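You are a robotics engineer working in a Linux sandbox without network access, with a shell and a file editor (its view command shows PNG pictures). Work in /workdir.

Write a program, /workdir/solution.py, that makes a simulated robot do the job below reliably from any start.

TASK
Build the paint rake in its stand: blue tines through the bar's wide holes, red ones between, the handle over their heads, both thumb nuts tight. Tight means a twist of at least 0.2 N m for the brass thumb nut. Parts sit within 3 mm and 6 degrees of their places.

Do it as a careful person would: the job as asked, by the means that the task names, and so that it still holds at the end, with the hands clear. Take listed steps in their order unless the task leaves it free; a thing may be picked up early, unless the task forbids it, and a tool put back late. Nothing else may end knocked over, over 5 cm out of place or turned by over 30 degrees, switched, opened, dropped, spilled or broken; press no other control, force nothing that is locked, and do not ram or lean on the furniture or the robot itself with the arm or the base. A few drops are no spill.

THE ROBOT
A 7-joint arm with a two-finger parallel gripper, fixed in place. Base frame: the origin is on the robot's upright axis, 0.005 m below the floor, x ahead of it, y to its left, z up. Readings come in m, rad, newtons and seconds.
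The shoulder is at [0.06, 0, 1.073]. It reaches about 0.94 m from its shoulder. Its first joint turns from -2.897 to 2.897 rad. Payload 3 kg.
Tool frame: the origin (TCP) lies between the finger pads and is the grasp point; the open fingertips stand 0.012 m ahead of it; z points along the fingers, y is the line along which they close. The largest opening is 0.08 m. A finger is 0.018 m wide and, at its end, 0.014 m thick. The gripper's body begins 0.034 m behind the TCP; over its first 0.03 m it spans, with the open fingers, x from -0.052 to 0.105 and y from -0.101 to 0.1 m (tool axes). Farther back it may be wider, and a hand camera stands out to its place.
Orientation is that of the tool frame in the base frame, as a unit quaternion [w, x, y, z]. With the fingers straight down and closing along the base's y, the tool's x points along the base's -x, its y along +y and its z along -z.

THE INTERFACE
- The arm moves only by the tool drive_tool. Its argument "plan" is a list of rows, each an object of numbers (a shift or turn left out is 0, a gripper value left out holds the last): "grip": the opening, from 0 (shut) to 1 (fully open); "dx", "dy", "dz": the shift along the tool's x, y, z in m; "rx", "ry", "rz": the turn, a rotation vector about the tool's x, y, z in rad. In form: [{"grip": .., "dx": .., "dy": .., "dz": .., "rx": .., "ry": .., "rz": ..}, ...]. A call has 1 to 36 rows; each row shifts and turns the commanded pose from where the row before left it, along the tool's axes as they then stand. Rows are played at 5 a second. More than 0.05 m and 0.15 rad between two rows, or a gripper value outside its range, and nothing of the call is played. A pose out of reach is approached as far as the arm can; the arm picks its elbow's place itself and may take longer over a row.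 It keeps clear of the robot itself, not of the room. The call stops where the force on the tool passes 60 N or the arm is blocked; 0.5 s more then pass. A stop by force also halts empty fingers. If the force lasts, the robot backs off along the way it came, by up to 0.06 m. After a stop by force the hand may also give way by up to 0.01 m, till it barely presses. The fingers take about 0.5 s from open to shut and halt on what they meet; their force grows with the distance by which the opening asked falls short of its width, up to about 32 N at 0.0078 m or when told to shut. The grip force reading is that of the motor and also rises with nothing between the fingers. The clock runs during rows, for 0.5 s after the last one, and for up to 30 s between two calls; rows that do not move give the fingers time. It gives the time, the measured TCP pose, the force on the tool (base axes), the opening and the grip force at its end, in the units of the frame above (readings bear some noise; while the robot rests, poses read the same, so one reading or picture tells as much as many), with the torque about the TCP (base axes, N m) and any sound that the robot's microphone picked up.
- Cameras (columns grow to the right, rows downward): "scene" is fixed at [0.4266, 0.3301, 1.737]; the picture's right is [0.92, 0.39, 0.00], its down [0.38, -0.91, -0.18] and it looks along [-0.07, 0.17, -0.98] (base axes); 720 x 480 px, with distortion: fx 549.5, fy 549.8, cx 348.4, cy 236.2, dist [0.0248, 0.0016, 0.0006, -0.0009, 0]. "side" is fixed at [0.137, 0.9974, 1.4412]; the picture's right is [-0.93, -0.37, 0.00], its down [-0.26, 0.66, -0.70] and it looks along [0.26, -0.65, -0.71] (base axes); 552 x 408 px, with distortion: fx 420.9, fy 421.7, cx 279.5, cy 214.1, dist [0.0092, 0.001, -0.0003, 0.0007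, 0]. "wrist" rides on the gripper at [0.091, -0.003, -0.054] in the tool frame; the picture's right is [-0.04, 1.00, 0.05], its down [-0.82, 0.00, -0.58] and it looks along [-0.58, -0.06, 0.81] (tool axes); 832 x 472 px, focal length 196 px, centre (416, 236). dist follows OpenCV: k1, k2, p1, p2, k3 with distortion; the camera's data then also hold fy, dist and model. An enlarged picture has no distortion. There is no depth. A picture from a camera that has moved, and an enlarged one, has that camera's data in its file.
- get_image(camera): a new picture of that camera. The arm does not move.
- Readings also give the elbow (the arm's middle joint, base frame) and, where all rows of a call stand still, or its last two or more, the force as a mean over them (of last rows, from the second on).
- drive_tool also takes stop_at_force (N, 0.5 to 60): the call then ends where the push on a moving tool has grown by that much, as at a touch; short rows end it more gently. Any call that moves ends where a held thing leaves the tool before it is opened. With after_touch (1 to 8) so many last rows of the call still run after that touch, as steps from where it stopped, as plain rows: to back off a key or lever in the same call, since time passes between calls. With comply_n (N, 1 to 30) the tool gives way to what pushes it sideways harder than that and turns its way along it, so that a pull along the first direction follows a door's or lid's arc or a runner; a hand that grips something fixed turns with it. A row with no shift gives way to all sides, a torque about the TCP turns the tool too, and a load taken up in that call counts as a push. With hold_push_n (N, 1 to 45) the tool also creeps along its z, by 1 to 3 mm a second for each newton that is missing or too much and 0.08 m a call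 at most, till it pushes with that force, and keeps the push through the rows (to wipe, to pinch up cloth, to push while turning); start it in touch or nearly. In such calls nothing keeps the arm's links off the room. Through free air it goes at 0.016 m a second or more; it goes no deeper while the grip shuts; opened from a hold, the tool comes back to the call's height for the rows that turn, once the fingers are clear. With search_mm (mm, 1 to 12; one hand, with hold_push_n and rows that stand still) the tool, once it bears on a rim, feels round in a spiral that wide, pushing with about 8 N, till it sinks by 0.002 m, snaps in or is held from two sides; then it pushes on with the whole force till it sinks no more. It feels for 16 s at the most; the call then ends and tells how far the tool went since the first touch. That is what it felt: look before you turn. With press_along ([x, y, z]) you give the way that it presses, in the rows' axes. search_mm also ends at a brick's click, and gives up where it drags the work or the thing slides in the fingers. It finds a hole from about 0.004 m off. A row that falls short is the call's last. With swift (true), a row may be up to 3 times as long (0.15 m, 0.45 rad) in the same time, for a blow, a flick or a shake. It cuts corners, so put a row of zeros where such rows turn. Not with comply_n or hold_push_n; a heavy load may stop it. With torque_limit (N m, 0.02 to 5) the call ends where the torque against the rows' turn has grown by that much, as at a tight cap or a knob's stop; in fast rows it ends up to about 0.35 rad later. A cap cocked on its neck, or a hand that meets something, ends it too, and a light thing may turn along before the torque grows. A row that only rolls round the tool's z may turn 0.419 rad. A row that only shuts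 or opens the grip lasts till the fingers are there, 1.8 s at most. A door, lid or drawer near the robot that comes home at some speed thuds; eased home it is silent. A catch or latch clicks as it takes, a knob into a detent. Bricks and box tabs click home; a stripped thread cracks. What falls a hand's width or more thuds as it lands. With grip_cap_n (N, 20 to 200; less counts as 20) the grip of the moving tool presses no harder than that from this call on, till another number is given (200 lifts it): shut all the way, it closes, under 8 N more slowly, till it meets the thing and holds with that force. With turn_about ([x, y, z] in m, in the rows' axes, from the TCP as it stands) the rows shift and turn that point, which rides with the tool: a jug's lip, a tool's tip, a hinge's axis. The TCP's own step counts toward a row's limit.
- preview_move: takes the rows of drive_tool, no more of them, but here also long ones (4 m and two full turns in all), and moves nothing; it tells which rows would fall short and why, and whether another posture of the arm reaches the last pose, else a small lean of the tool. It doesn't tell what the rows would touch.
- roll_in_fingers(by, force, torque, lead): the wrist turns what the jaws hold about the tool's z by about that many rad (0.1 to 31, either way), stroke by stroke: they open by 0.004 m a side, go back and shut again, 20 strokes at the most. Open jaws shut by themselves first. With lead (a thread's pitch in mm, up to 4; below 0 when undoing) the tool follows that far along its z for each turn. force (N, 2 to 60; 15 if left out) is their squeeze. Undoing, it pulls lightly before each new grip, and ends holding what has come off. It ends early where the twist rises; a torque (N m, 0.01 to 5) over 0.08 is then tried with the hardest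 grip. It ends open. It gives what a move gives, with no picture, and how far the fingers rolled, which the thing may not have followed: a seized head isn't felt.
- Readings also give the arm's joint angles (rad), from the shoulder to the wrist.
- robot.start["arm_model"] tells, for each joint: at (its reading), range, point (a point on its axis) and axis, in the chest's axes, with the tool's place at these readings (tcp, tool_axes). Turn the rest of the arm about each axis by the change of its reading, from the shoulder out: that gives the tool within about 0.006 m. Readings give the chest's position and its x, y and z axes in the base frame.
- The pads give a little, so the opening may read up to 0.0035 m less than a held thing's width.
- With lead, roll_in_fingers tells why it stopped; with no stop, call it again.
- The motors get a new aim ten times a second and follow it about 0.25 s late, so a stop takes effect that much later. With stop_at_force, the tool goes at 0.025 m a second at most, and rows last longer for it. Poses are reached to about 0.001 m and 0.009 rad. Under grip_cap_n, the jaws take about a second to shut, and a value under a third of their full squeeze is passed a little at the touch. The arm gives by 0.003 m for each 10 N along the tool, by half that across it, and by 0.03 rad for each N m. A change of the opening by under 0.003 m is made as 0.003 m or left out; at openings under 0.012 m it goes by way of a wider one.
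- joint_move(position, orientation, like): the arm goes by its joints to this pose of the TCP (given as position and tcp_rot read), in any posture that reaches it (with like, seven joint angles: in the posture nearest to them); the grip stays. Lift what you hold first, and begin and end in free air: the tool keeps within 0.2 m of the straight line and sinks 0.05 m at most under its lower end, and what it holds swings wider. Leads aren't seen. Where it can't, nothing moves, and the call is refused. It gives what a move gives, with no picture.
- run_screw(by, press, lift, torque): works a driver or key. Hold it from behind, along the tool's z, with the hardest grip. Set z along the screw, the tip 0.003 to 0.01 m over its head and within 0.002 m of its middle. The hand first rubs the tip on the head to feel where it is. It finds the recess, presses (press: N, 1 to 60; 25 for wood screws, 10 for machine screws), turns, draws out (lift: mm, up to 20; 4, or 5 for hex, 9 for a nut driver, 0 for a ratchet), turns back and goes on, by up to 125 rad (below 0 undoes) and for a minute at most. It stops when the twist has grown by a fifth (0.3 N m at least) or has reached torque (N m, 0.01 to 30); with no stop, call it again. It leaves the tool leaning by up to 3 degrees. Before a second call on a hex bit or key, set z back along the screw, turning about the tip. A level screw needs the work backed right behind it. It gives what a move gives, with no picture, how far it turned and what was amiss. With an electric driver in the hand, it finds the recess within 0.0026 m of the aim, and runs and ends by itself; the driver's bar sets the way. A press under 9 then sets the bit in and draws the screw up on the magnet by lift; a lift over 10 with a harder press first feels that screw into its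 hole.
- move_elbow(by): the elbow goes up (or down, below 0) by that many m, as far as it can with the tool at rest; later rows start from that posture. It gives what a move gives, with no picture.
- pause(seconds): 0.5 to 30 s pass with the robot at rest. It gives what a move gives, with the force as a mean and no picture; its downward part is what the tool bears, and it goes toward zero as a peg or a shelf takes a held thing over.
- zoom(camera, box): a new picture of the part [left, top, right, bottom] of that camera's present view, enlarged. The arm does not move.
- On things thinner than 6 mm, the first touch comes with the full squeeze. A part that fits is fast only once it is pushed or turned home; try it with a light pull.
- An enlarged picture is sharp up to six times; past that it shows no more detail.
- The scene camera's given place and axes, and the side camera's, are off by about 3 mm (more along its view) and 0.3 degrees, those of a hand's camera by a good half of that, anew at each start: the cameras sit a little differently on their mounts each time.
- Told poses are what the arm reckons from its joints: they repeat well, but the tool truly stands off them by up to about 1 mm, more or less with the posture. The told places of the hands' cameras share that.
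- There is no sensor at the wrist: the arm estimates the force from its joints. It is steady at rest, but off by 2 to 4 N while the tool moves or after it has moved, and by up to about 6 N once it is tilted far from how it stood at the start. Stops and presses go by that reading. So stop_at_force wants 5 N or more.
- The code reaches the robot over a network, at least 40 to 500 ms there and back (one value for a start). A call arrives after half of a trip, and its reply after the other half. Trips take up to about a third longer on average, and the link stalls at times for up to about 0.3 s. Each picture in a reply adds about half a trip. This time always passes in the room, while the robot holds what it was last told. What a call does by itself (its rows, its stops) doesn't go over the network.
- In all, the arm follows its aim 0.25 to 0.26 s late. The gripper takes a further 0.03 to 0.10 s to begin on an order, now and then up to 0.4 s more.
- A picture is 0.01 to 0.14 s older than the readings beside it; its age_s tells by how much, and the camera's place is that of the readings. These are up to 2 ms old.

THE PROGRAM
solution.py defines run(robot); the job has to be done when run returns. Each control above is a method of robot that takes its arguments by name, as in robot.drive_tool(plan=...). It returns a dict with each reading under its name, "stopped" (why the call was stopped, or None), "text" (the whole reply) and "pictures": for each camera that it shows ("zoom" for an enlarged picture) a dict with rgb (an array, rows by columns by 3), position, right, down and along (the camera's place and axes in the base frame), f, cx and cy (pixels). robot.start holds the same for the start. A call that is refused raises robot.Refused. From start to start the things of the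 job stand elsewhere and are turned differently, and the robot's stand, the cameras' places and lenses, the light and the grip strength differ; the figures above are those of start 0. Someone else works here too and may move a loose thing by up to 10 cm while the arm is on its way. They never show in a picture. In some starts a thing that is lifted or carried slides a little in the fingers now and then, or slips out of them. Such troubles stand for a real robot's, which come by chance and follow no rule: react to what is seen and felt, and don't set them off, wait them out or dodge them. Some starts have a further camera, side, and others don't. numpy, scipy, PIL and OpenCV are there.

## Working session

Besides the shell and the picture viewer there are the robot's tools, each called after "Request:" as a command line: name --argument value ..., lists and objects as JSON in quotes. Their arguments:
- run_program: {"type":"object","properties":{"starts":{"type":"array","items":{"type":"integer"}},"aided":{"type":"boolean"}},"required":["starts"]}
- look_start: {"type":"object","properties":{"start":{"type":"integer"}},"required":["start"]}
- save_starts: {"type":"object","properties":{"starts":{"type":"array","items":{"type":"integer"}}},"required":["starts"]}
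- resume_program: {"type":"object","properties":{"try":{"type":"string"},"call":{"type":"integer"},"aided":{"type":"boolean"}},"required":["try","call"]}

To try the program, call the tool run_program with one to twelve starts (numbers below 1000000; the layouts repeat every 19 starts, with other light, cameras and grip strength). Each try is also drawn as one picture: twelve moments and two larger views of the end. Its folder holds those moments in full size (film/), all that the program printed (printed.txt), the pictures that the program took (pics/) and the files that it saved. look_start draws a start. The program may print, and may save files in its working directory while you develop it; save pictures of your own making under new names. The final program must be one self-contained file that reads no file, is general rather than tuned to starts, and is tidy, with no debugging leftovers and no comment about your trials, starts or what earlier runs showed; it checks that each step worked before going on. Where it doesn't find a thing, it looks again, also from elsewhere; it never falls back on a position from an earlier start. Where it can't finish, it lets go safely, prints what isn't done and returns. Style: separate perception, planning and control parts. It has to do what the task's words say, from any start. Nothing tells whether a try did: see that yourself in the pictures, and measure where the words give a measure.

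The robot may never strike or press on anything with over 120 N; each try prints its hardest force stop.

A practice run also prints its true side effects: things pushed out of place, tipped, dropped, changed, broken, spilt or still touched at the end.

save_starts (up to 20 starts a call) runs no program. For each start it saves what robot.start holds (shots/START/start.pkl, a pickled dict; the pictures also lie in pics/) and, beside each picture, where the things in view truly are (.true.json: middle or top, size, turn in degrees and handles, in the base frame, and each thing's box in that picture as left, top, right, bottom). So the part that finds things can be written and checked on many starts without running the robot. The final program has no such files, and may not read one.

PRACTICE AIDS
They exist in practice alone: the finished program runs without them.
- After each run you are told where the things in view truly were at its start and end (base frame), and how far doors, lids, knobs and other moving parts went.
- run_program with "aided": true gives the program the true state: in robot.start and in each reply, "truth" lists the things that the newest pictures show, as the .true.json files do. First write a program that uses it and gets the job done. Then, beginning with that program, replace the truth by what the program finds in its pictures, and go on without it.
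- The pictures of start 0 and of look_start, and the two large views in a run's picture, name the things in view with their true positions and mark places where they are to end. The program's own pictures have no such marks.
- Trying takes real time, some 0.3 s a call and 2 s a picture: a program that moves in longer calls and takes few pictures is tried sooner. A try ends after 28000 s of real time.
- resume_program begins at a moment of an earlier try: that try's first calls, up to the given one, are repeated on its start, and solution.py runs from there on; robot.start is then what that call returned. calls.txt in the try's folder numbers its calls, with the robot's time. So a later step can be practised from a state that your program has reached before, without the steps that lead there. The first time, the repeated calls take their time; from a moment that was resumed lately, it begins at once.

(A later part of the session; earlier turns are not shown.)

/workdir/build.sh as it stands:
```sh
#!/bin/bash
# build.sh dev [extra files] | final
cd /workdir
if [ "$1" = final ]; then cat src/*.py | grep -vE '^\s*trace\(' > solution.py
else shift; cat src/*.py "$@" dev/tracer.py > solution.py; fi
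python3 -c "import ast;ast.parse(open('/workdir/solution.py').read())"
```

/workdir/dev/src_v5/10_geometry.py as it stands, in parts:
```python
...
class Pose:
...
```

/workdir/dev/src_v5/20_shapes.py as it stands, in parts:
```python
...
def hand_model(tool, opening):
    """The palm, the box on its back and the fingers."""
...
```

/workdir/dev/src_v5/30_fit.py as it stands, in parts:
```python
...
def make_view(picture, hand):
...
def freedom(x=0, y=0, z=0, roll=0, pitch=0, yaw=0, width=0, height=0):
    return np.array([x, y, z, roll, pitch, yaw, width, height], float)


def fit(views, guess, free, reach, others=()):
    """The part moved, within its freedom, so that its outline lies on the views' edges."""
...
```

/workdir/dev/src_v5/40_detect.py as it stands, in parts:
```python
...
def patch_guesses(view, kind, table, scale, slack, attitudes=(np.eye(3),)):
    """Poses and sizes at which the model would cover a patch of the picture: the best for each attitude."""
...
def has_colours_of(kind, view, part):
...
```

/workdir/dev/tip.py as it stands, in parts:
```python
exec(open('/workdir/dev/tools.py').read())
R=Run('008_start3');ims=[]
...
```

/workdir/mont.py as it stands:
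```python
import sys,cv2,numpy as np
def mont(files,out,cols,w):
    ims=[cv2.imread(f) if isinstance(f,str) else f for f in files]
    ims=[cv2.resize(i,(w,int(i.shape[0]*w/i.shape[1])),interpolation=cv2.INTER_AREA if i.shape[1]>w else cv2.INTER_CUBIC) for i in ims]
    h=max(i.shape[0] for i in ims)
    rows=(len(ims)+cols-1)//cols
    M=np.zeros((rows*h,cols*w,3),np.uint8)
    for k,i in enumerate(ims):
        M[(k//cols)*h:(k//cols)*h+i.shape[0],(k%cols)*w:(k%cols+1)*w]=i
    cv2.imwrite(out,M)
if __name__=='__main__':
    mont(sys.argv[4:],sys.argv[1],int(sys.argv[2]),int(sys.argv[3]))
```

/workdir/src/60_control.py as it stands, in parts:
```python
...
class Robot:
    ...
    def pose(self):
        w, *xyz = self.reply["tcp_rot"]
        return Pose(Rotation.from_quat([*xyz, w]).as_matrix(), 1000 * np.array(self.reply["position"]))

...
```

View /workdir/v/m1.png

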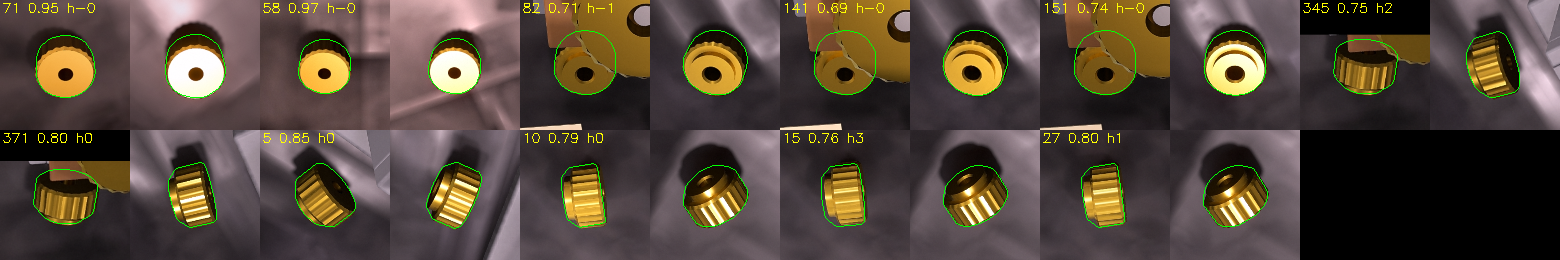

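```bash
cd /workdir && cp -r src dev/src_v6 && ./build.sh final && python3 dev/undef.py; awk 'length>120' solution.py; ./build.sh dev; wc -l solution.py
```

```text
2246 solution.py
```

Request:
run_program --starts '[112,113,114,115,116,117,118,129,128,122,131,132]'

```text
start 112: the program ran to its end; ended at 737 s after 445 calls; force stops 0; side effects: none; picture: runs/034_start112/film.png
truly, at the start (base frame, m): grey rake stand middle [0.572, 0.514, 0.829], turned -36.0 degrees; rake bar middle [0.39, 0.499, 0.821], turned -43.0 degrees; broad blue tine middle [0.344, 0.657, 0.831], turned 156.0 degrees; fine red tine middle [0.32, 0.69, 0.831], turned -171.0 degrees; fine red tine middle [0.369, 0.623, 0.831], turned -139.0 degrees; fine red tine middle [0.381, 0.683, 0.831], turned 129.0 degrees; fine red tine middle [0.405, 0.65, 0.831], turned -137.0 degrees; broad blue tine middle [0.357, 0.717, 0.831], turned -30.0 degrees; rake handle middle [0.69, 0.227, 0.817], turned -30.0 degrees; brass thumb nut middle [0.733, 0.381, 0.803], turned 108.0 degrees; brass thumb nut middle [0.686, 0.354, 0.803], turned -67.0 degrees
truly, at the end (base frame, m): grey rake stand middle [0.571, 0.514, 0.829], turned -36.0 degrees; rake bar middle [0.571, 0.514, 0.877], turned -37.0 degrees; broad blue tine middle [0.513, 0.558, 0.85], turned 133.0 degrees; fine red tine middle [0.582, 0.506, 0.85], turned 147.0 degrees; fine red tine middle [0.536, 0.54, 0.85], turned 179.0 degrees; fine red tine middle [0.606, 0.488, 0.85], turned 132.0 degrees; fine red tine middle [0.56, 0.522, 0.85], turned -109.0 degrees; broad blue tine middle [0.629, 0.471, 0.85], turned -26.0 degrees; rake handle middle [0.571, 0.515, 0.899], turned -37.0 degrees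; brass thumb nut middle [0.488, 0.576, 0.895], turned -104.0 degrees; brass thumb nut middle [0.655, 0.452, 0.894], turned 25.0 degrees; white-tipped stir stick middle [0.719, 0.559, 0.865], turned 157.0 degrees; white paint cup middle [0.736, 0.552, 0.844], turned -43.0 degrees; rubber dabber middle [0.573, 0.661, 0.836], turned -49.0 degrees; plastic paint spreader middle [0.64, 0.728, 0.804], turned -47.0 degrees; tall clear cup middle [0.827, 0.629, 0.855], turned -99.0 degrees
finding the parts: the views of the bar disagree
The nuts held twists of 0.69 and 0.46 N m.
The rake is built and both nuts are tight.

start 113: the program ran to its end; ended at 966 s after 597 calls; force stops 0; side effects: none; picture: runs/034_start113/film.png
truly, at the start (base frame, m): grey rake stand middle [0.366, 0.473, 0.798], turned -36.0 degrees; rake bar middle [0.318, 0.381, 0.79], turned -46.0 degrees; broad blue tine middle [0.243, 0.619, 0.8], turned -85.0 degrees; fine red tine middle [0.218, 0.645, 0.8], turned -34.0 degrees; fine red tine middle [0.267, 0.594, 0.8], turned 19.0 degrees; fine red tine middle [0.271, 0.646, 0.8], turned 16.0 degrees; fine red tine middle [0.295, 0.621, 0.8], turned -158.0 degrees; broad blue tine middle [0.246, 0.672, 0.8], turned -100.0 degrees; rake handle middle [0.508, 0.209, 0.785], turned -49.0 degrees; brass thumb nut middle [0.512, 0.317, 0.772], turned -101.0 degrees; brass thumb nut middle [0.538, 0.402, 0.772], turned -49.0 degrees; white-tipped stir stick middle [0.587, 0.515, 0.832], turned 161.0 degrees; white paint cup middle [0.604, 0.509, 0.812], turned -39.0 degrees; rubber dabber middle [0.451, 0.643, 0.803], turned -48.0 degrees; tine block middle [0.257, 0.633, 0.791], turned -46.0 degrees; brush pot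 middle [0.749, 0.15, 0.818], turned 138.0 degrees
truly, at the end (base frame, m): grey rake stand middle [0.366, 0.472, 0.798], turned -36.0 degrees; rake bar middle [0.366, 0.472, 0.847], turned -36.0 degrees; broad blue tine middle [0.317, 0.508, 0.82], turned -112.0 degrees; fine red tine middle [0.357, 0.479, 0.82], turned -94.0 degrees; fine red tine middle [0.337, 0.494, 0.82], turned 100.0 degrees; fine red tine middle [0.397, 0.451, 0.82], turned 21.0 degrees; fine red tine middle [0.377, 0.465, 0.82], turned -159.0 degrees; broad blue tine middle [0.417, 0.436, 0.82], turned -99.0 degrees; rake handle middle [0.367, 0.472, 0.869], turned -36.0 degrees; brass thumb nut middle [0.295, 0.524, 0.864], turned -38.0 degrees; brass thumb nut middle [0.438, 0.42, 0.864], turned 26.0 degrees; white-tipped stir stick middle [0.587, 0.515, 0.832], turned 161.0 degrees; rubber dabber middle [0.451, 0.643, 0.803], turned -48.0 degrees; tine block middle [0.257, 0.634, 0.791], turned -46.0 degrees; white paint cup middle [0.604, 0.509, 0.812], turned -39.0 degrees; teaspoon middle [0.363, 0.728, 0.775], turned -44.0 degrees
the handle: the stand is no longer where it was
The nuts held twists of 0.33 and 0.30 N m.
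The rake is built and both nuts are tight.

start 114: the program ran to its end; ended at 700 s after 496 calls; force stops 0; side effects: none; picture: runs/034_start114/film.png
truly, at the start (base frame, m): grey rake stand middle [0.459, 0.591, 0.756], turned -28.0 degrees; rake bar middle [0.61, 0.336, 0.748], turned 145.0 degrees; broad blue tine middle [0.248, 0.681, 0.757], turned -91.0 degrees; fine red tine middle [0.223, 0.708, 0.757], turned 120.0 degrees; fine red tine middle [0.272, 0.655, 0.757], turned -164.0 degrees; fine red tine middle [0.277, 0.708, 0.757], turned 4.0 degrees; fine red tine middle [0.301, 0.682, 0.757], turned 27.0 degrees; broad blue tine middle [0.252, 0.735, 0.757], turned 152.0 degrees; rake handle middle [0.342, 0.478, 0.745], turned -34.0 degrees; brass thumb nut middle [0.67, 0.47, 0.733], turned -23.0 degrees; brass thumb nut middle [0.619, 0.545, 0.733], turned 6.0 degrees; tine block middle [0.262, 0.695, 0.749], turned -47.0 degrees
truly, at the end (base frame, m): grey rake stand middle [0.459, 0.591, 0.756], turned -28.0 degrees; rake bar middle [0.46, 0.59, 0.799], turned 152.0 degrees; broad blue tine middle [0.404, 0.62, 0.775], turned -112.0 degrees; fine red tine middle [0.471, 0.584, 0.775], turned 73.0 degrees; fine red tine middle [0.426, 0.609, 0.775], turned 140.0 degrees; fine red tine middle [0.493, 0.572, 0.775], turned 48.0 degrees; fine red tine middle [0.449, 0.596, 0.775], turned 52.0 degrees; broad blue tine middle [0.514, 0.56, 0.775], turned 160.0 degrees; rake handle middle [0.459, 0.591, 0.819], turned -28.0 degrees; brass thumb nut middle [0.539, 0.547, 0.814], turned 1.0 degrees; brass thumb nut middle [0.38, 0.633, 0.815], turned 19.0 degrees; white-tipped stir stick middle [0.687, 0.638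, 0.792], turned 179.0 degrees; rubber dabber middle [0.527, 0.783, 0.764], turned 2.0 degrees; teaspoon middle [0.401, 0.77, 0.736], turned 6.0 degrees; tall clear cup middle [0.649, 0.755, 0.775], turned -80.0 degrees; fork middle [0.42, 0.807, 0.739], turned 2.0 degrees
The nuts held twists of 0.37 and 0.35 N m.
The rake is built and both nuts are tight.

start 115: the program ran to its end; ended at 650 s after 436 calls; force stops 0; side effects: none; picture: runs/034_start115/film.png
truly, at the start (base frame, m): grey rake stand middle [0.571, 0.33, 0.855], turned -63.0 degrees; rake bar middle [0.452, 0.329, 0.847], turned -58.0 degrees; broad blue tine middle [0.395, 0.508, 0.857], turned -4.0 degrees; fine red tine middle [0.371, 0.54, 0.857], turned -50.0 degrees; fine red tine middle [0.42, 0.477, 0.857], turned -81.0 degrees; fine red tine middle [0.43, 0.535, 0.857], turned -133.0 degrees; fine red tine middle [0.455, 0.504, 0.857], turned 88.0 degrees; broad blue tine middle [0.405, 0.567, 0.857], turned 116.0 degrees; rake handle middle [0.608, 0.064, 0.843], turned -62.0 degrees; brass thumb nut middle [0.73, 0.175, 0.831], turned -38.0 degrees; brass thumb nut middle [0.66, 0.08, 0.831], turned -85.0 degrees
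truly, at the end (base frame, m): grey rake stand middle [0.571, 0.33, 0.855], turned -63.0 degrees; rake bar middle [0.572, 0.329, 0.9], turned -63.0 degrees; broad blue tine middle [0.54, 0.392, 0.875], turned 25.0 degrees; fine red tine middle [0.566, 0.341, 0.875], turned -5.0 degrees; fine red tine middle [0.553, 0.366, 0.875], turned -152.0 degrees; fine red tine middle [0.59, 0.292, 0.875], turned -134.0 degrees; fine red tine middle [0.578, 0.316, 0.875], turned 99.0 degrees; broad blue tine middle [0.604, 0.266, 0.875], turned 115.0 degrees; rake handle middle [0.572, 0.329, 0.921], turned -63.0 degrees; brass thumb nut middle [0.617, 0.24, 0.916], turned -91.0 degrees; brass thumb nut middle [0.527, 0.419, 0.916], turned 146.0 degrees; rubber dabber middle [0.671, 0.503, 0.87], turned -64.0 degrees; white-tipped stir stick middle [0.841, 0.332, 0.889], turned 82.0 degrees; white paint cup middle [0.838, 0.315, 0.87], turned -118.0 degrees; tine block middle [0.413, 0.522, 0.848], turned -52.0 degrees; plastic paint spreader middle [0.745, 0.546, 0.833], turned -62.0 degrees
tine 3 (red): a move was cut short (stopped in row 4: the held thing left the tool; the commanded pose is now the measured one)
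The nuts held twists of 0.76 and 0.44 N m.
The rake is built and both nuts are tight.

start 116: the program ran to its end; ended at 704 s after 463 calls; force stops 0; side effects: none; picture: runs/034_start116/film.png
truly, at the start (base frame, m): grey rake stand middle [0.388, 0.603, 0.749], turned -34.0 degrees; rake bar middle [0.343, 0.526, 0.742], turned -33.0 degrees; broad blue tine middle [0.181, 0.726, 0.751], turned -104.0 degrees; fine red tine middle [0.145, 0.734, 0.751], turned 125.0 degrees; fine red tine middle [0.217, 0.719, 0.751], turned 169.0 degrees; fine red tine middle [0.189, 0.766, 0.751], turned -108.0 degrees; fine red tine middle [0.225, 0.759, 0.751], turned 77.0 degrees; broad blue tine middle [0.153, 0.773, 0.751], turned -86.0 degrees; rake handle middle [0.57, 0.372, 0.738], turned -29.0 degrees; brass thumb nut middle [0.644, 0.558, 0.727], turned 21.0 degrees; brass thumb nut middle [0.6, 0.433, 0.727], turned 29.0 degrees
truly, at the end (base frame, m): grey rake stand middle [0.388, 0.603, 0.749], turned -34.0 degrees; rake bar middle [0.389, 0.603, 0.791], turned -35.0 degrees; broad blue tine middle [0.336, 0.64, 0.768], turned -86.0 degrees; fine red tine middle [0.378, 0.61, 0.768], turned 179.0 degrees; fine red tine middle [0.357, 0.626, 0.768], turned -157.0 degrees; fine red tine middle [0.42, 0.581, 0.768], turned -116.0 degrees; fine red tine middle [0.399, 0.596, 0.768], turned 66.0 degrees; broad blue tine middle [0.442, 0.566, 0.768], turned -93.0 degrees; rake handle middle [0.389, 0.604, 0.811], turned -35.0 degrees; brass thumb nut middle [0.313, 0.656, 0.807], turned 151.0 degrees; brass thumb nut middle [0.465, 0.55, 0.806], turned -12.0 degrees; white-tipped stir stick middle [0.56, 0.661, 0.786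], turned 152.0 degrees; white paint cup middle [0.576, 0.653, 0.767], turned -48.0 degrees; rubber dabber middle [0.415, 0.818, 0.76], turned -29.0 degrees; tall clear cup middle [0.585, 0.807, 0.771], turned -88.0 degrees; tine block middle [0.185, 0.746, 0.743], turned -11.0 degrees
The nuts held twists of 0.48 and 0.38 N m.
The rake is built and both nuts are tight.

start 117: the program ran to its end; ended at 731 s after 462 calls; force stops 0; side effects: none; picture: runs/034_start117/film.png
truly, at the start (base frame, m): grey rake stand middle [0.464, 0.527, 0.826], turned -31.0 degrees; rake bar middle [0.346, 0.417, 0.818], turned -44.0 degrees; broad blue tine middle [0.232, 0.655, 0.828], turned -36.0 degrees; fine red tine middle [0.202, 0.687, 0.828], turned -45.0 degrees; fine red tine middle [0.262, 0.623, 0.828], turned 105.0 degrees; fine red tine middle [0.267, 0.688, 0.828], turned -20.0 degrees; fine red tine middle [0.298, 0.656, 0.828], turned -6.0 degrees; broad blue tine middle [0.237, 0.72, 0.828], turned 168.0 degrees; rake handle middle [0.64, 0.188, 0.814], turned -35.0 degrees; brass thumb nut middle [0.642, 0.331, 0.8], turned -102.0 degrees; brass thumb nut middle [0.672, 0.262, 0.8], turned 69.0 degrees
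truly, at the end (base frame, m): grey rake stand middle [0.464, 0.527, 0.826], turned -31.0 degrees; rake bar middle [0.463, 0.527, 0.876], turned -31.0 degrees; broad blue tine middle [0.398, 0.567, 0.848], turned -57.0 degrees; fine red tine middle [0.477, 0.519, 0.848], turned -86.0 degrees; fine red tine middle [0.424, 0.551, 0.848], turned 65.0 degrees; fine red tine middle [0.503, 0.503, 0.848], turned -20.0 degrees; fine red tine middle [0.451, 0.535, 0.848], turned -20.0 degrees; broad blue tine middle [0.529, 0.487, 0.848], turned 178.0 degrees; rake handle middle [0.464, 0.527, 0.899], turned -31.0 degrees; brass thumb nut middle [0.37, 0.584, 0.894], turned -19.0 degrees; brass thumb nut middle [0.557, 0.47, 0.894], turned 111.0 degrees; white-tipped stir stick middle [0.652, 0.556, 0.866], turned 157.0 degrees; rubber dabber middle [0.462, 0.694, 0.832], turned -65.0 degrees; white paint cup middle [0.67, 0.548, 0.845], turned -43.0 degrees; plastic paint spreader middle [0.548, 0.74, 0.8], turned -63.0 degrees; tall clear cup middle [0.695, 0.699, 0.85], turned -25.0 degrees
finding the parts: the views of the bar disagree
the bar in the stand: a move was cut short (stopped in row 9: the held thing left the tool; the commanded pose is now the measured one)
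The nuts held twists of 0.55 and 0.44 N m.
The rake is built and both nuts are tight.

start 118: the program ran to its end; ended at 886 s after 516 calls; force stops 0; side effects: none; picture: runs/034_start118/film.png
truly, at the start (base frame, m): grey rake stand middle [0.381, 0.692, 0.774], turned -32.0 degrees; rake bar middle [0.303, 0.554, 0.767], turned -31.0 degrees; broad blue tine middle [0.145, 0.715, 0.776], turned 72.0 degrees; fine red tine middle [0.117, 0.741, 0.776], turned 106.0 degrees; fine red tine middle [0.174, 0.69, 0.776], turned 47.0 degrees; fine red tine middle [0.174, 0.747, 0.776], turned -151.0 degrees; fine red tine middle [0.202, 0.721, 0.776], turned -151.0 degrees; broad blue tine middle [0.145, 0.772, 0.776], turned 82.0 degrees; rake handle middle [0.574, 0.404, 0.763], turned -37.0 degrees; brass thumb nut middle [0.543, 0.609, 0.75], turned -33.0 degrees; brass thumb nut middle [0.62, 0.516, 0.75], turned -53.0 degrees
truly, at the end (base frame, m): grey rake stand middle [0.38, 0.692, 0.774], turned -33.0 degrees; rake bar middle [0.381, 0.692, 0.821], turned -33.0 degrees; broad blue tine middle [0.325, 0.729, 0.795], turned 45.0 degrees; fine red tine middle [0.392, 0.685, 0.795], turned 56.0 degrees; fine red tine middle [0.348, 0.714, 0.795], turned -22.0 degrees; fine red tine middle [0.415, 0.67, 0.795], turned -157.0 degrees; fine red tine middle [0.37, 0.699, 0.795], turned -160.0 degrees; broad blue tine middle [0.437, 0.655, 0.795], turned 67.0 degrees; rake handle middle [0.382, 0.692, 0.843], turned -33.0 degrees; brass thumb nut middle [0.461, 0.639, 0.837], turned 57.0 degrees; brass thumb nut middle [0.301, 0.744, 0.838], turned -169.0 degrees; rubber dabber middle [0.434, 0.887, 0.785], turned 5.0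 degrees; white-tipped stir stick middle [0.617, 0.726, 0.804], turned 172.0 degrees; teaspoon middle [0.316, 0.869, 0.753], turned 9.0 degrees; fork middle [0.332, 0.905, 0.755], turned 5.0 degrees; white paint cup middle [0.633, 0.724, 0.786], turned -28.0 degrees
the handle: the stand is no longer where it was
the first nut: the part does not lie as it was seen
The nuts held twists of 0.47 and 0.49 N m.
The rake is built and both nuts are tight.

start 129: the program ran to its end; ended at 415 s after 231 calls; force stops 0; side effects: none; picture: runs/034_start129/film.png
truly, at the start (base frame, m): grey rake stand middle [0.6, 0.527, 0.749], turned -14.0 degrees; rake bar middle [0.446, 0.485, 0.741], turned -33.0 degrees; broad blue tine middle [0.38, 0.667, 0.751], turned 47.0 degrees; fine red tine middle [0.351, 0.695, 0.751], turned 27.0 degrees; fine red tine middle [0.409, 0.638, 0.751], turned -63.0 degrees; fine red tine middle [0.411, 0.698, 0.751], turned -59.0 degrees; fine red tine middle [0.44, 0.67, 0.751], turned 15.0 degrees; broad blue tine middle [0.382, 0.727, 0.751], turned -121.0 degrees; rake handle middle [0.731, 0.285, 0.738], turned -29.0 degrees; brass thumb nut middle [0.794, 0.453, 0.725], turned -9.0 degrees; brass thumb nut middle [0.826, 0.403, 0.725], turned -177.0 degrees
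truly, at the end (base frame, m): grey rake stand middle [0.6, 0.527, 0.749], turned -14.0 degrees; rake bar middle [0.446, 0.485, 0.741], turned -33.0 degrees; broad blue tine middle [0.38, 0.667, 0.751], turned 47.0 degrees; fine red tine middle [0.351, 0.695, 0.751], turned 27.0 degrees; fine red tine middle [0.409, 0.638, 0.751], turned -63.0 degrees; fine red tine middle [0.411, 0.698, 0.751], turned -59.0 degrees; fine red tine middle [0.44, 0.67, 0.751], turned 15.0 degrees; broad blue tine middle [0.382, 0.727, 0.751], turned -121.0 degrees; rake handle middle [0.731, 0.285, 0.738], turned -29.0 degrees; brass thumb nut middle [0.794, 0.453, 0.725], turned -9.0 degrees; brass thumb nut middle [0.826, 0.403, 0.725], turned -177.0 degrees; rubber dabber middle [0.545, 0.664, 0.757], turned -73.0 degrees; tine block middle [0.395, 0.683, 0.742], turned -45.0 degrees; plastic paint spreader middle [0.628, 0.696, 0.726], turned -71.0 degrees; teaspoon middle [0.502, 0.78, 0.729], turned -69.0 degrees; white-tipped stir stick middle [0.764, 0.594, 0.785], turned 157.0 degrees
finding the parts: the bar was not found
finding the parts: the bar was not found
finding the parts: the bar was not found
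finding the parts: the bar was not found
finding the parts: the bar was not found
finding the parts: the bar was not found
finding the parts: the bar was not found
finding the parts: the bar was not found
Not done: finding the parts, the bar in the stand, tine 1 (blue), tine 2 (red), tine 3 (red), tine 4 (red), tine 5 (red), tine 6 (blue), the handle, the first nut, the second nut, tightening the nuts, the last check

start 128: the program ran to its end; ended at 910 s after 506 calls; force stops 0; side effects: none; picture: runs/034_start128/film.png
truly, at the start (base frame, m): grey rake stand middle [0.701, 0.316, 0.951], turned -68.0 degrees; rake bar middle [0.581, 0.252, 0.942], turned -55.0 degrees; broad blue tine middle [0.55, 0.512, 0.953], turned -175.0 degrees; fine red tine middle [0.517, 0.538, 0.953], turned 109.0 degrees; fine red tine middle [0.582, 0.485, 0.953], turned 106.0 degrees; fine red tine middle [0.578, 0.547, 0.953], turned -74.0 degrees; fine red tine middle [0.611, 0.521, 0.953], turned 66.0 degrees; broad blue tine middle [0.546, 0.573, 0.953], turned 105.0 degrees; rake handle middle [0.82, 0.001, 0.937], turned -38.0 degrees; brass thumb nut middle [0.847, 0.187, 0.921], turned -44.0 degrees; brass thumb nut middle [0.891, 0.118, 0.921], turned -75.0 degrees
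truly, at the end (base frame, m): grey rake stand middle [0.701, 0.315, 0.951], turned -68.0 degrees; rake bar middle [0.701, 0.315, 1.007], turned -68.0 degrees; broad blue tine middle [0.674, 0.383, 0.976], turned -168.0 degrees; fine red tine middle [0.685, 0.356, 0.976], turned 138.0 degrees; fine red tine middle [0.695, 0.329, 0.976], turned 135.0 degrees; fine red tine middle [0.707, 0.302, 0.976], turned -77.0 degrees; fine red tine middle [0.717, 0.275, 0.976], turned 85.0 degrees; broad blue tine middle [0.727, 0.248, 0.976], turned 105.0 degrees; rake handle middle [0.701, 0.315, 1.033], turned 112.0 degrees; brass thumb nut middle [0.739, 0.219, 1.027], turned 25.0 degrees; brass thumb nut middle [0.662, 0.412, 1.027], turned 127.0 degrees; white-tipped stir stick middle [0.921, 0.353, 0.99], turned 166.0 degrees; rubber dabber middle [0.805, 0.485, 0.96], turned -49.0 degrees; white paint cup middle [0.94, 0.348, 0.967], turned -34.0 degrees; teaspoon middle [0.709, 0.583, 0.926], turned -45.0 degrees; tine block middle [0.564, 0.529, 0.943], turned -39.0 degrees
the second nut: a move was cut short (stopped in row 5: the held thing left the tool; the commanded pose is now the measured one)
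The nuts held twists of 0.55 and 0.42 N m.
The rake is built and both nuts are tight.

start 122: the program ran to its end; ended at 765 s after 439 calls; force stops 0; side effects: none; picture: runs/034_start122/film.png
truly, at the start (base frame, m): grey rake stand middle [0.427, 0.474, 0.916], turned -41.0 degrees; rake bar middle [0.322, 0.437, 0.906], turned -38.0 degrees; broad blue tine middle [0.217, 0.642, 0.918], turned -174.0 degrees; fine red tine middle [0.186, 0.673, 0.918], turned -135.0 degrees; fine red tine middle [0.247, 0.611, 0.918], turned -47.0 degrees; fine red tine middle [0.251, 0.676, 0.918], turned 35.0 degrees; fine red tine middle [0.282, 0.645, 0.918], turned -119.0 degrees; broad blue tine middle [0.22, 0.707, 0.918], turned 135.0 degrees; rake handle middle [0.581, 0.17, 0.901], turned -41.0 degrees; brass thumb nut middle [0.603, 0.422, 0.886], turned -22.0 degrees; brass thumb nut middle [0.62, 0.286, 0.886], turned -39.0 degrees; tine block middle [0.234, 0.659, 0.907], turned -45.0 degrees
truly, at the end (base frame, m): grey rake stand middle [0.427, 0.475, 0.916], turned -41.0 degrees; rake bar middle [0.426, 0.475, 0.972], turned -41.0 degrees; broad blue tine middle [0.368, 0.525, 0.941], turned 149.0 degrees; fine red tine middle [0.438, 0.464, 0.941], turned 173.0 degrees; fine red tine middle [0.391, 0.505, 0.941], turned -96.0 degrees; fine red tine middle [0.461, 0.444, 0.941], turned 37.0 degrees; fine red tine middle [0.415, 0.485, 0.941], turned -129.0 degrees; broad blue tine middle [0.484, 0.424, 0.941], turned 123.0 degrees; rake handle middle [0.427, 0.475, 0.998], turned -41.0 degrees; brass thumb nut middle [0.344, 0.547, 0.992], turned 101.0 degrees; brass thumb nut middle [0.509, 0.403, 0.991], turned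 -89.0 degrees; white-tipped stir stick middle [0.619, 0.6, 0.946], turned 143.0 degrees; rubber dabber middle [0.441, 0.684, 0.928], turned -37.0 degrees; white paint cup middle [0.634, 0.589, 0.926], turned -57.0 degrees; tine block middle [0.234, 0.658, 0.907], turned -46.0 degrees; teaspoon middle [0.333, 0.755, 0.89], turned -33.0 degrees
the second nut: the part does not lie as it was seen
The nuts held twists of 0.43 and 0.38 N m.
The rake is built and both nuts are tight.

start 131: the program ran to its end; ended at 666 s after 449 calls; force stops 0; side effects: none; picture: runs/034_start131/film.png
truly, at the start (base frame, m): grey rake stand middle [0.572, 0.514, 0.829], turned -36.0 degrees; rake bar middle [0.39, 0.499, 0.821], turned -43.0 degrees; broad blue tine middle [0.344, 0.657, 0.831], turned 156.0 degrees; fine red tine middle [0.319, 0.69, 0.831], turned -171.0 degrees; fine red tine middle [0.368, 0.623, 0.831], turned -139.0 degrees; fine red tine middle [0.381, 0.684, 0.831], turned 129.0 degrees; fine red tine middle [0.405, 0.65, 0.831], turned -137.0 degrees; broad blue tine middle [0.356, 0.717, 0.831], turned -30.0 degrees; rake handle middle [0.69, 0.227, 0.817], turned -30.0 degrees; brass thumb nut middle [0.733, 0.382, 0.803], turned 108.0 degrees; brass thumb nut middle [0.685, 0.354, 0.803], turned -67.0 degrees; tine block middle [0.362, 0.67, 0.822], turned -54.0 degrees
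truly, at the end (base frame, m): grey rake stand middle [0.572, 0.514, 0.829], turned -36.0 degrees; rake bar middle [0.572, 0.513, 0.877], turned -37.0 degrees; broad blue tine middle [0.515, 0.557, 0.85], turned 135.0 degrees; fine red tine middle [0.584, 0.504, 0.85], turned 149.0 degrees; fine red tine middle [0.538, 0.539, 0.85], turned 177.0 degrees; fine red tine middle [0.608, 0.487, 0.85], turned 130.0 degrees; fine red tine middle [0.561, 0.522, 0.85], turned -109.0 degrees; broad blue tine middle [0.631, 0.47, 0.85], turned -30.0 degrees; rake handle middle [0.573, 0.513, 0.899], turned -37.0 degrees; brass thumb nut middle [0.489, 0.575, 0.895], turned -81.0 degrees; brass thumb nut middle [0.656, 0.451, 0.894], turned 44.0 degrees; white-tipped stir stick middle [0.719, 0.559, 0.865], turned 157.0 degrees; white paint cup middle [0.736, 0.552, 0.844], turned -43.0 degrees; rubber dabber middle [0.573, 0.662, 0.836], turned -49.0 degrees; plastic paint spreader middle [0.64, 0.728, 0.804], turned -47.0 degrees; tall clear cup middle [0.826, 0.63, 0.855], turned -99.0 degrees
the handle: a move was cut short (stopped in row 4: the held thing left the tool; the commanded pose is now the measured one)
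the handle: the stand is no longer where it was
the handle: the stand is no longer where it was
the handle: the stand is no longer where it was
The nuts held twists of 0.79 and 0.46 N m.
The rake is built and both nuts are tight.

start 132: the program ran to its end; ended at 966 s after 517 calls; force stops 0; side effects: none; picture: runs/034_start132/film.png
truly, at the start (base frame, m): grey rake stand middle [0.366, 0.473, 0.798], turned -36.0 degrees; rake bar middle [0.318, 0.381, 0.79], turned -46.0 degrees; broad blue tine middle [0.243, 0.619, 0.8], turned -85.0 degrees; fine red tine middle [0.218, 0.645, 0.8], turned -34.0 degrees; fine red tine middle [0.267, 0.594, 0.8], turned 19.0 degrees; fine red tine middle [0.271, 0.646, 0.8], turned 16.0 degrees; fine red tine middle [0.295, 0.621, 0.8], turned -158.0 degrees; broad blue tine middle [0.246, 0.672, 0.8], turned -100.0 degrees; rake handle middle [0.508, 0.209, 0.785], turned -49.0 degrees; brass thumb nut middle [0.512, 0.317, 0.772], turned -101.0 degrees; brass thumb nut middle [0.538, 0.402, 0.772], turned -49.0 degrees; tine block middle [0.257, 0.633, 0.791], turned -46.0 degrees; rubber dabber middle [0.451, 0.643, 0.803], turned -48.0 degrees; teaspoon middle [0.363, 0.728, 0.775], turned -44.0 degrees; fork middle [0.402, 0.738, 0.777], turned -48.0 degrees; tool tray middle [0.431, 0.738, 0.772], turned -48.0 degrees
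truly, at the end (base frame, m): grey rake stand middle [0.366, 0.473, 0.798], turned -36.0 degrees; rake bar middle [0.366, 0.473, 0.847], turned -36.0 degrees; broad blue tine middle [0.316, 0.509, 0.82], turned -117.0 degrees; fine red tine middle [0.356, 0.48, 0.82], turned -95.0 degrees; fine red tine middle [0.336, 0.495, 0.82], turned 99.0 degrees; fine red tine middle [0.396, 0.451, 0.82], turned 18.0 degrees; fine red tine middle [0.376, 0.465, 0.82], turned -159.0 degrees; broad blue tine middle [0.416, 0.436, 0.82], turned -100.0 degrees; rake handle middle [0.366, 0.473, 0.87], turned -36.0 degrees; brass thumb nut middle [0.437, 0.421, 0.864], turned 16.0 degrees; brass thumb nut middle [0.294, 0.524, 0.865], turned 102.0 degrees; white-tipped stir stick middle [0.587, 0.515, 0.832], turned 161.0 degrees; rubber dabber middle [0.451, 0.643, 0.803], turned -48.0 degrees; tine block middle [0.257, 0.634, 0.791], turned -46.0 degrees; white paint cup middle [0.604, 0.509, 0.812], turned -39.0 degrees; teaspoon middle [0.363, 0.728, 0.775], turned -44.0 degrees
the first nut: the part does not lie as it was seen
The nuts held twists of 0.54 and 0.36 N m.
The rake is built and both nuts are tight.
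```

View /workdir/runs/034_start129/film.png

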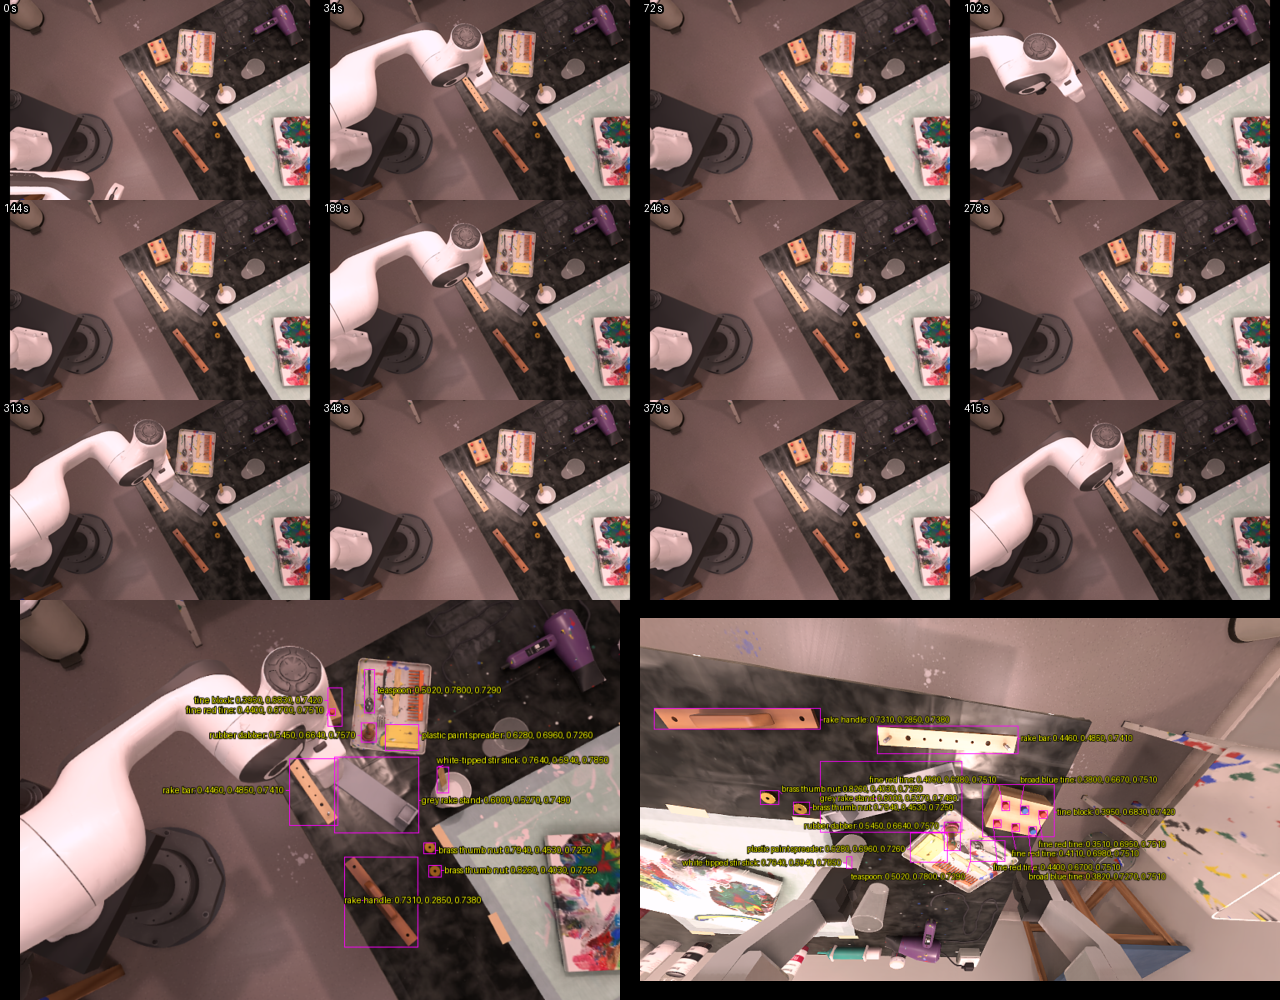

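```bash
cd /workdir && cat lg.sh; W=200 ./lg.sh 034_129 | head -30; ls runs/034_start129/pics | head -30
```

```text
#!/bin/bash
# lg.sh RUN [pattern] : the log without calls
f=$(ls -d /workdir/runs/${1/_/_start})/log.txt
grep -vE '^  #|^  truth|^      moved|^    settle|sighting|  scan' $f | grep -E "${2:-.}" | cut -c1-${W:-230}
STEP finding the parts at call 2 real 1 cpu 0
TROUBLE finding the parts the bar was not found
AGAIN finding the parts at call 32 real 47 cpu 4
TROUBLE finding the parts the bar was not found
AGAIN finding the parts at call 60 real 93 cpu 8
TROUBLE finding the parts the bar was not found
AGAIN finding the parts at call 90 real 134 cpu 12
TROUBLE finding the parts the bar was not found
AGAIN finding the parts at call 118 real 172 cpu 16
TROUBLE finding the parts the bar was not found
AGAIN finding the parts at call 146 real 206 cpu 19
TROUBLE finding the parts the bar was not found
AGAIN finding the parts at call 174 real 241 cpu 23
TROUBLE finding the parts the bar was not found
AGAIN finding the parts at call 202 real 276 cpu 26
TROUBLE finding the parts the bar was not found
AGAIN finding the parts at call 230 real 311 cpu 29
END real 311.55 pics 131
000_scene.json
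000_scene.png
000_side.json
000_side.png
000_wrist.json
000_wrist.png
002_wrist.json
002_wrist.png
003_scene.json
003_scene.png
005_wrist.json
005_wrist.png
008_wrist.json
008_wrist.png
009_scene.json
009_scene.png
011_wrist.json
011_wrist.png
014_wrist.json
014_wrist.png
015_scene.json
015_scene.png
018_wrist.json
018_wrist.png
020_wrist.json
020_wrist.png
023_wrist.json
023_wrist.png
024_scene.json
024_scene.png
```

```bash
cd /workdir && head -12 runs/034_start129/log.txt | cut -c1-200; cat > /tmp/t5.py <<'EOF'
exec(open('/workdir/dev/tools.py').read())
def load(f,pose=Pose()):
    p=json.load(open(f[:-3]+'json'));p['rgb']=cv2.imread(f)[...,::-1]
    return make_view(p,hand_model(pose,80))
d='/workdir/runs/034_start129/pics/'
import re
l=[x for x in open(d+'../log.txt') if x.startswith('  #1 ')][0]
z=float(re.findall(r'\[([^\]]*)\]',l)[0].split()[2]);print(z)
for f in ('003_scene.png','005_wrist.png','008_wrist.png','011_wrist.png','014_wrist.png'):
    v=load(d+f)
    g=patch_guesses(v,'bar',z-300,np.ones(3),(.65,1.35))
    print(f,len(g))
    for q in g:
        p=fit([v],q,freedom(15,15,yaw=.15,width=.1),6)
        print('  ',q.pose.p,q.scale,'->',p.pose.p,p.scale,round(p.support,2),has_colours_of('bar',v,p))
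EOF
python3 /tmp/t5.py
```

```text
  #1 pause 0 {'seconds': 0.5} t 1.20 [ 511.3   -3.7 1020.4] F [0.1, 0.3, 0.2] Mz 0.00 open 80.00 0.10 q [-0.01  2.46 -0.    0.91 -0.01]
STEP finding the parts at call 2 real 1 cpu 0
  #4 drive 14  t 5.90 [ 450.8  496.8 1021.1] F [-0.9, -0.2, 0.1] Mz 0.04 open 80.00 0.10 q [ 0.44  1.8  -0.16  1.05  0.02]
      moved [-0.31 -0.4  -0.7 ] [ 0.95 -1.76  0.49]
  #6 drive 15  t 10.20 [ 512.8   -3.9 1020. ] F [0.0, 0.4, -1.3] Mz 0.19 open 80.00 0.00 q [ 0.    2.46  0.    0.9  -0.  ]
      moved [-0.   -0.19  0.4 ] [-0.01 -2.   -2.2 ]
  #9 drive 14  t 15.20 [ 450.7  496.9 1021.2] F [0.3, -0.7, -1.5] Mz -0.12 open 80.00 0.00 q [ 0.45  1.8  -0.16  1.05  0.02]
      moved [-0.34 -0.28 -0.8 ] [1.76 0.95 2.32]
  #11 drive 21  t 20.90 [ 511.8 -254.8 1019.9] F [-0.9, 1.2, -1.0] Mz 0.08 open 80.00 0.10 q [-0.25  2.24 -0.    0.93  0.  ]
      moved [-1.27  0.29  0.5 ] [-5.81  1.53 -2.26]
  #14 drive 20  t 27.00 [ 450.3  496.4 1018.9] F [0.5, -0.8, -1.4] Mz 0.16 open 80.00 0.00 q [ 0.45  1.81 -0.16  1.04  0.02]
      moved [ 0.27 -0.17  1.5 ] [ 0.    0.   -3.74]
1020.4
003_scene.png 10
   [449.64 496.47 720.4 ] [1.02 1.02 1.02] -> [449.46 495.53 720.4 ] [1.02 1.02 1.02] 0.97 True
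   [735.06 294.38 720.4 ] [1.02 1.02 1.02] -> [734.74 294.41 720.4 ] [1.02 1.02 1.02] 0.58 False
   [219.73 -44.17 720.4 ] [0.98 0.98 0.98] -> [218.6  -44.35 720.4 ] [1.03 1.03 0.98] 0.16 False
   [ 135.89 -181.84  720.4 ] [0.69 0.69 0.69] -> [ 135.78 -183.8   720.4 ] [0.74 0.74 0.69] 0.33 False
   [ 161.61 -149.54  720.4 ] [1.07 1.07 1.07] -> [ 163.   -151.18  720.4 ] [1.09 1.09 1.07] 0.19 False
   [452.15 500.15 720.4 ] [1.02 1.02 1.02] -> [449.47 495.51 720.4 ] [1.02 1.02 1.02] 0.97 True
   [167.87 -58.43 720.4 ] [1.35 1.35 1.35] -> [165.86 -57.8  720.4 ] [1.37 1.37 1.35] 0.26 False
   [ 165.06 -152.21  720.4 ] [1.1 1.1 1.1] -> [ 166.47 -154.19  720.4 ] [1.09 1.09 1.1 ] 0.15 False
   [-24.02 780.48 720.4 ] [0.65 0.65 0.65] -> [-21.14 779.91 720.4 ] [0.61 0.61 0.65] 0.43 False
   [ 181.99 -144.1   720.4 ] [1.23 1.23 1.23] -> [ 184.04 -143.17  720.4 ] [1.22 1.22 1.23] 0.15 False
005_wrist.png 4
   [732.02 287.78 720.4 ] [0.97 0.97 0.97] -> [732.08 286.69 720.4 ] [0.97 0.97 0.97] 0.43 False
   [768.34 270.11 720.4 ] [0.67 0.67 0.67] -> [769.21 272.6  720.4 ] [0.69 0.69 0.67] 0.41 False
   [736.67 283.99 720.4 ] [1.06 1.06 1.06] -> [738.92 283.15 720.4 ] [1.03 1.03 1.06] 0.44 False
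   [773.84 264.33 720.4 ] [0.65 0.65 0.65] -> [774.64 263.21 720.4 ] [0.67 0.67 0.65] 0.25 False
008_wrist.png 10
   [466.79 481.29 720.4 ] [0.8 0.8 0.8] -> [466.36 489.81 720.4 ] [0.84 0.84 0.8 ] 0.39 False
   [478.81 473.59 720.4 ] [0.67 0.67 0.67] -> [478.05 473.42 720.4 ] [0.69 0.69 0.67] 0.33 False
   [ 522.34 -441.28  720.4 ] [0.89 0.89 0.89] -> [ 524.5  -445.23  720.4 ] [0.89 0.89 0.89] 0.4 False
   [464.31 473.91 720.4 ] [0.83 0.83 0.83] -> [464.67 467.42 720.4 ] [0.79 0.79 0.83] 0.35 False
   [734.51 300.73 720.4 ] [1.01 1.01 1.01] -> [736.08 303.35 720.4 ] [1.   1.   1.01] 0.33 False
   [609.04 526.64 720.4 ] [0.96 0.96 0.96] -> [611.12 526.44 720.4 ] [0.95 0.95 0.96] 0.16 False
   [708.45 321.07 720.4 ] [0.74 0.74 0.74] -> [711.19 321.42 720.4 ] [0.77 0.77 0.74] 0.31 False
   [598.82 530.87 720.4 ] [0.81 0.81 0.81] -> [596.87 535.89 720.4 ] [0.81 0.81 0.81] 0.17 False
   [ 529.51 -441.41  720.4 ] [0.88 0.88 0.88] -> [ 526.24 -441.48  720.4 ] [0.86 0.86 0.88] 0.33 False
   [474.54 491.88 720.4 ] [0.81 0.81 0.81] -> [472.22 486.65 720.4 ] [0.79 0.79 0.81] 0.34 False
011_wrist.png 4
   [732.85 287.15 720.4 ] [0.97 0.97 0.97] -> [732.41 286.75 720.4 ] [0.97 0.97 0.97] 0.45 False
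   [768.81 271.05 720.4 ] [0.67 0.67 0.67] -> [769.25 273.04 720.4 ] [0.69 0.69 0.67] 0.41 False
   [774.19 264.5  720.4 ] [0.65 0.65 0.65] -> [778.89 267.53 720.4 ] [0.68 0.68 0.65] 0.41 False
   [782.88 263.75 720.4 ] [0.65 0.65 0.65] -> [783.26 265.4  720.4 ] [0.67 0.67 0.65] 0.37 False
014_wrist.png 6
   [ 482.78 -899.65  720.4 ] [0.69 0.69 0.69] -> [ 482.16 -898.77  720.4 ] [0.7  0.7  0.69] 0.4 False
   [ 544.26 -632.81  720.4 ] [1.32 1.32 1.32] -> [ 543.64 -636.42  720.4 ] [1.28 1.28 1.32] 0.39 False
   [834.28  15.57 720.4 ] [0.78 0.78 0.78] -> [835.32  15.07 720.4 ] [0.78 0.78 0.78] 0.29 False
   [ 897.66 -264.3   720.4 ] [0.83 0.83 0.83] -> [ 897.71 -259.74  720.4 ] [0.86 0.86 0.83] 0.43 False
   [ 485.53 -895.75  720.4 ] [0.71 0.71 0.71] -> [ 483.11 -897.32  720.4 ] [0.7  0.7  0.71] 0.31 False
   [ 869.12 -173.19  720.4 ] [0.65 0.65 0.65] -> [ 876.66 -175.94  720.4 ] [0.63 0.63 0.65] 0.17 False
```

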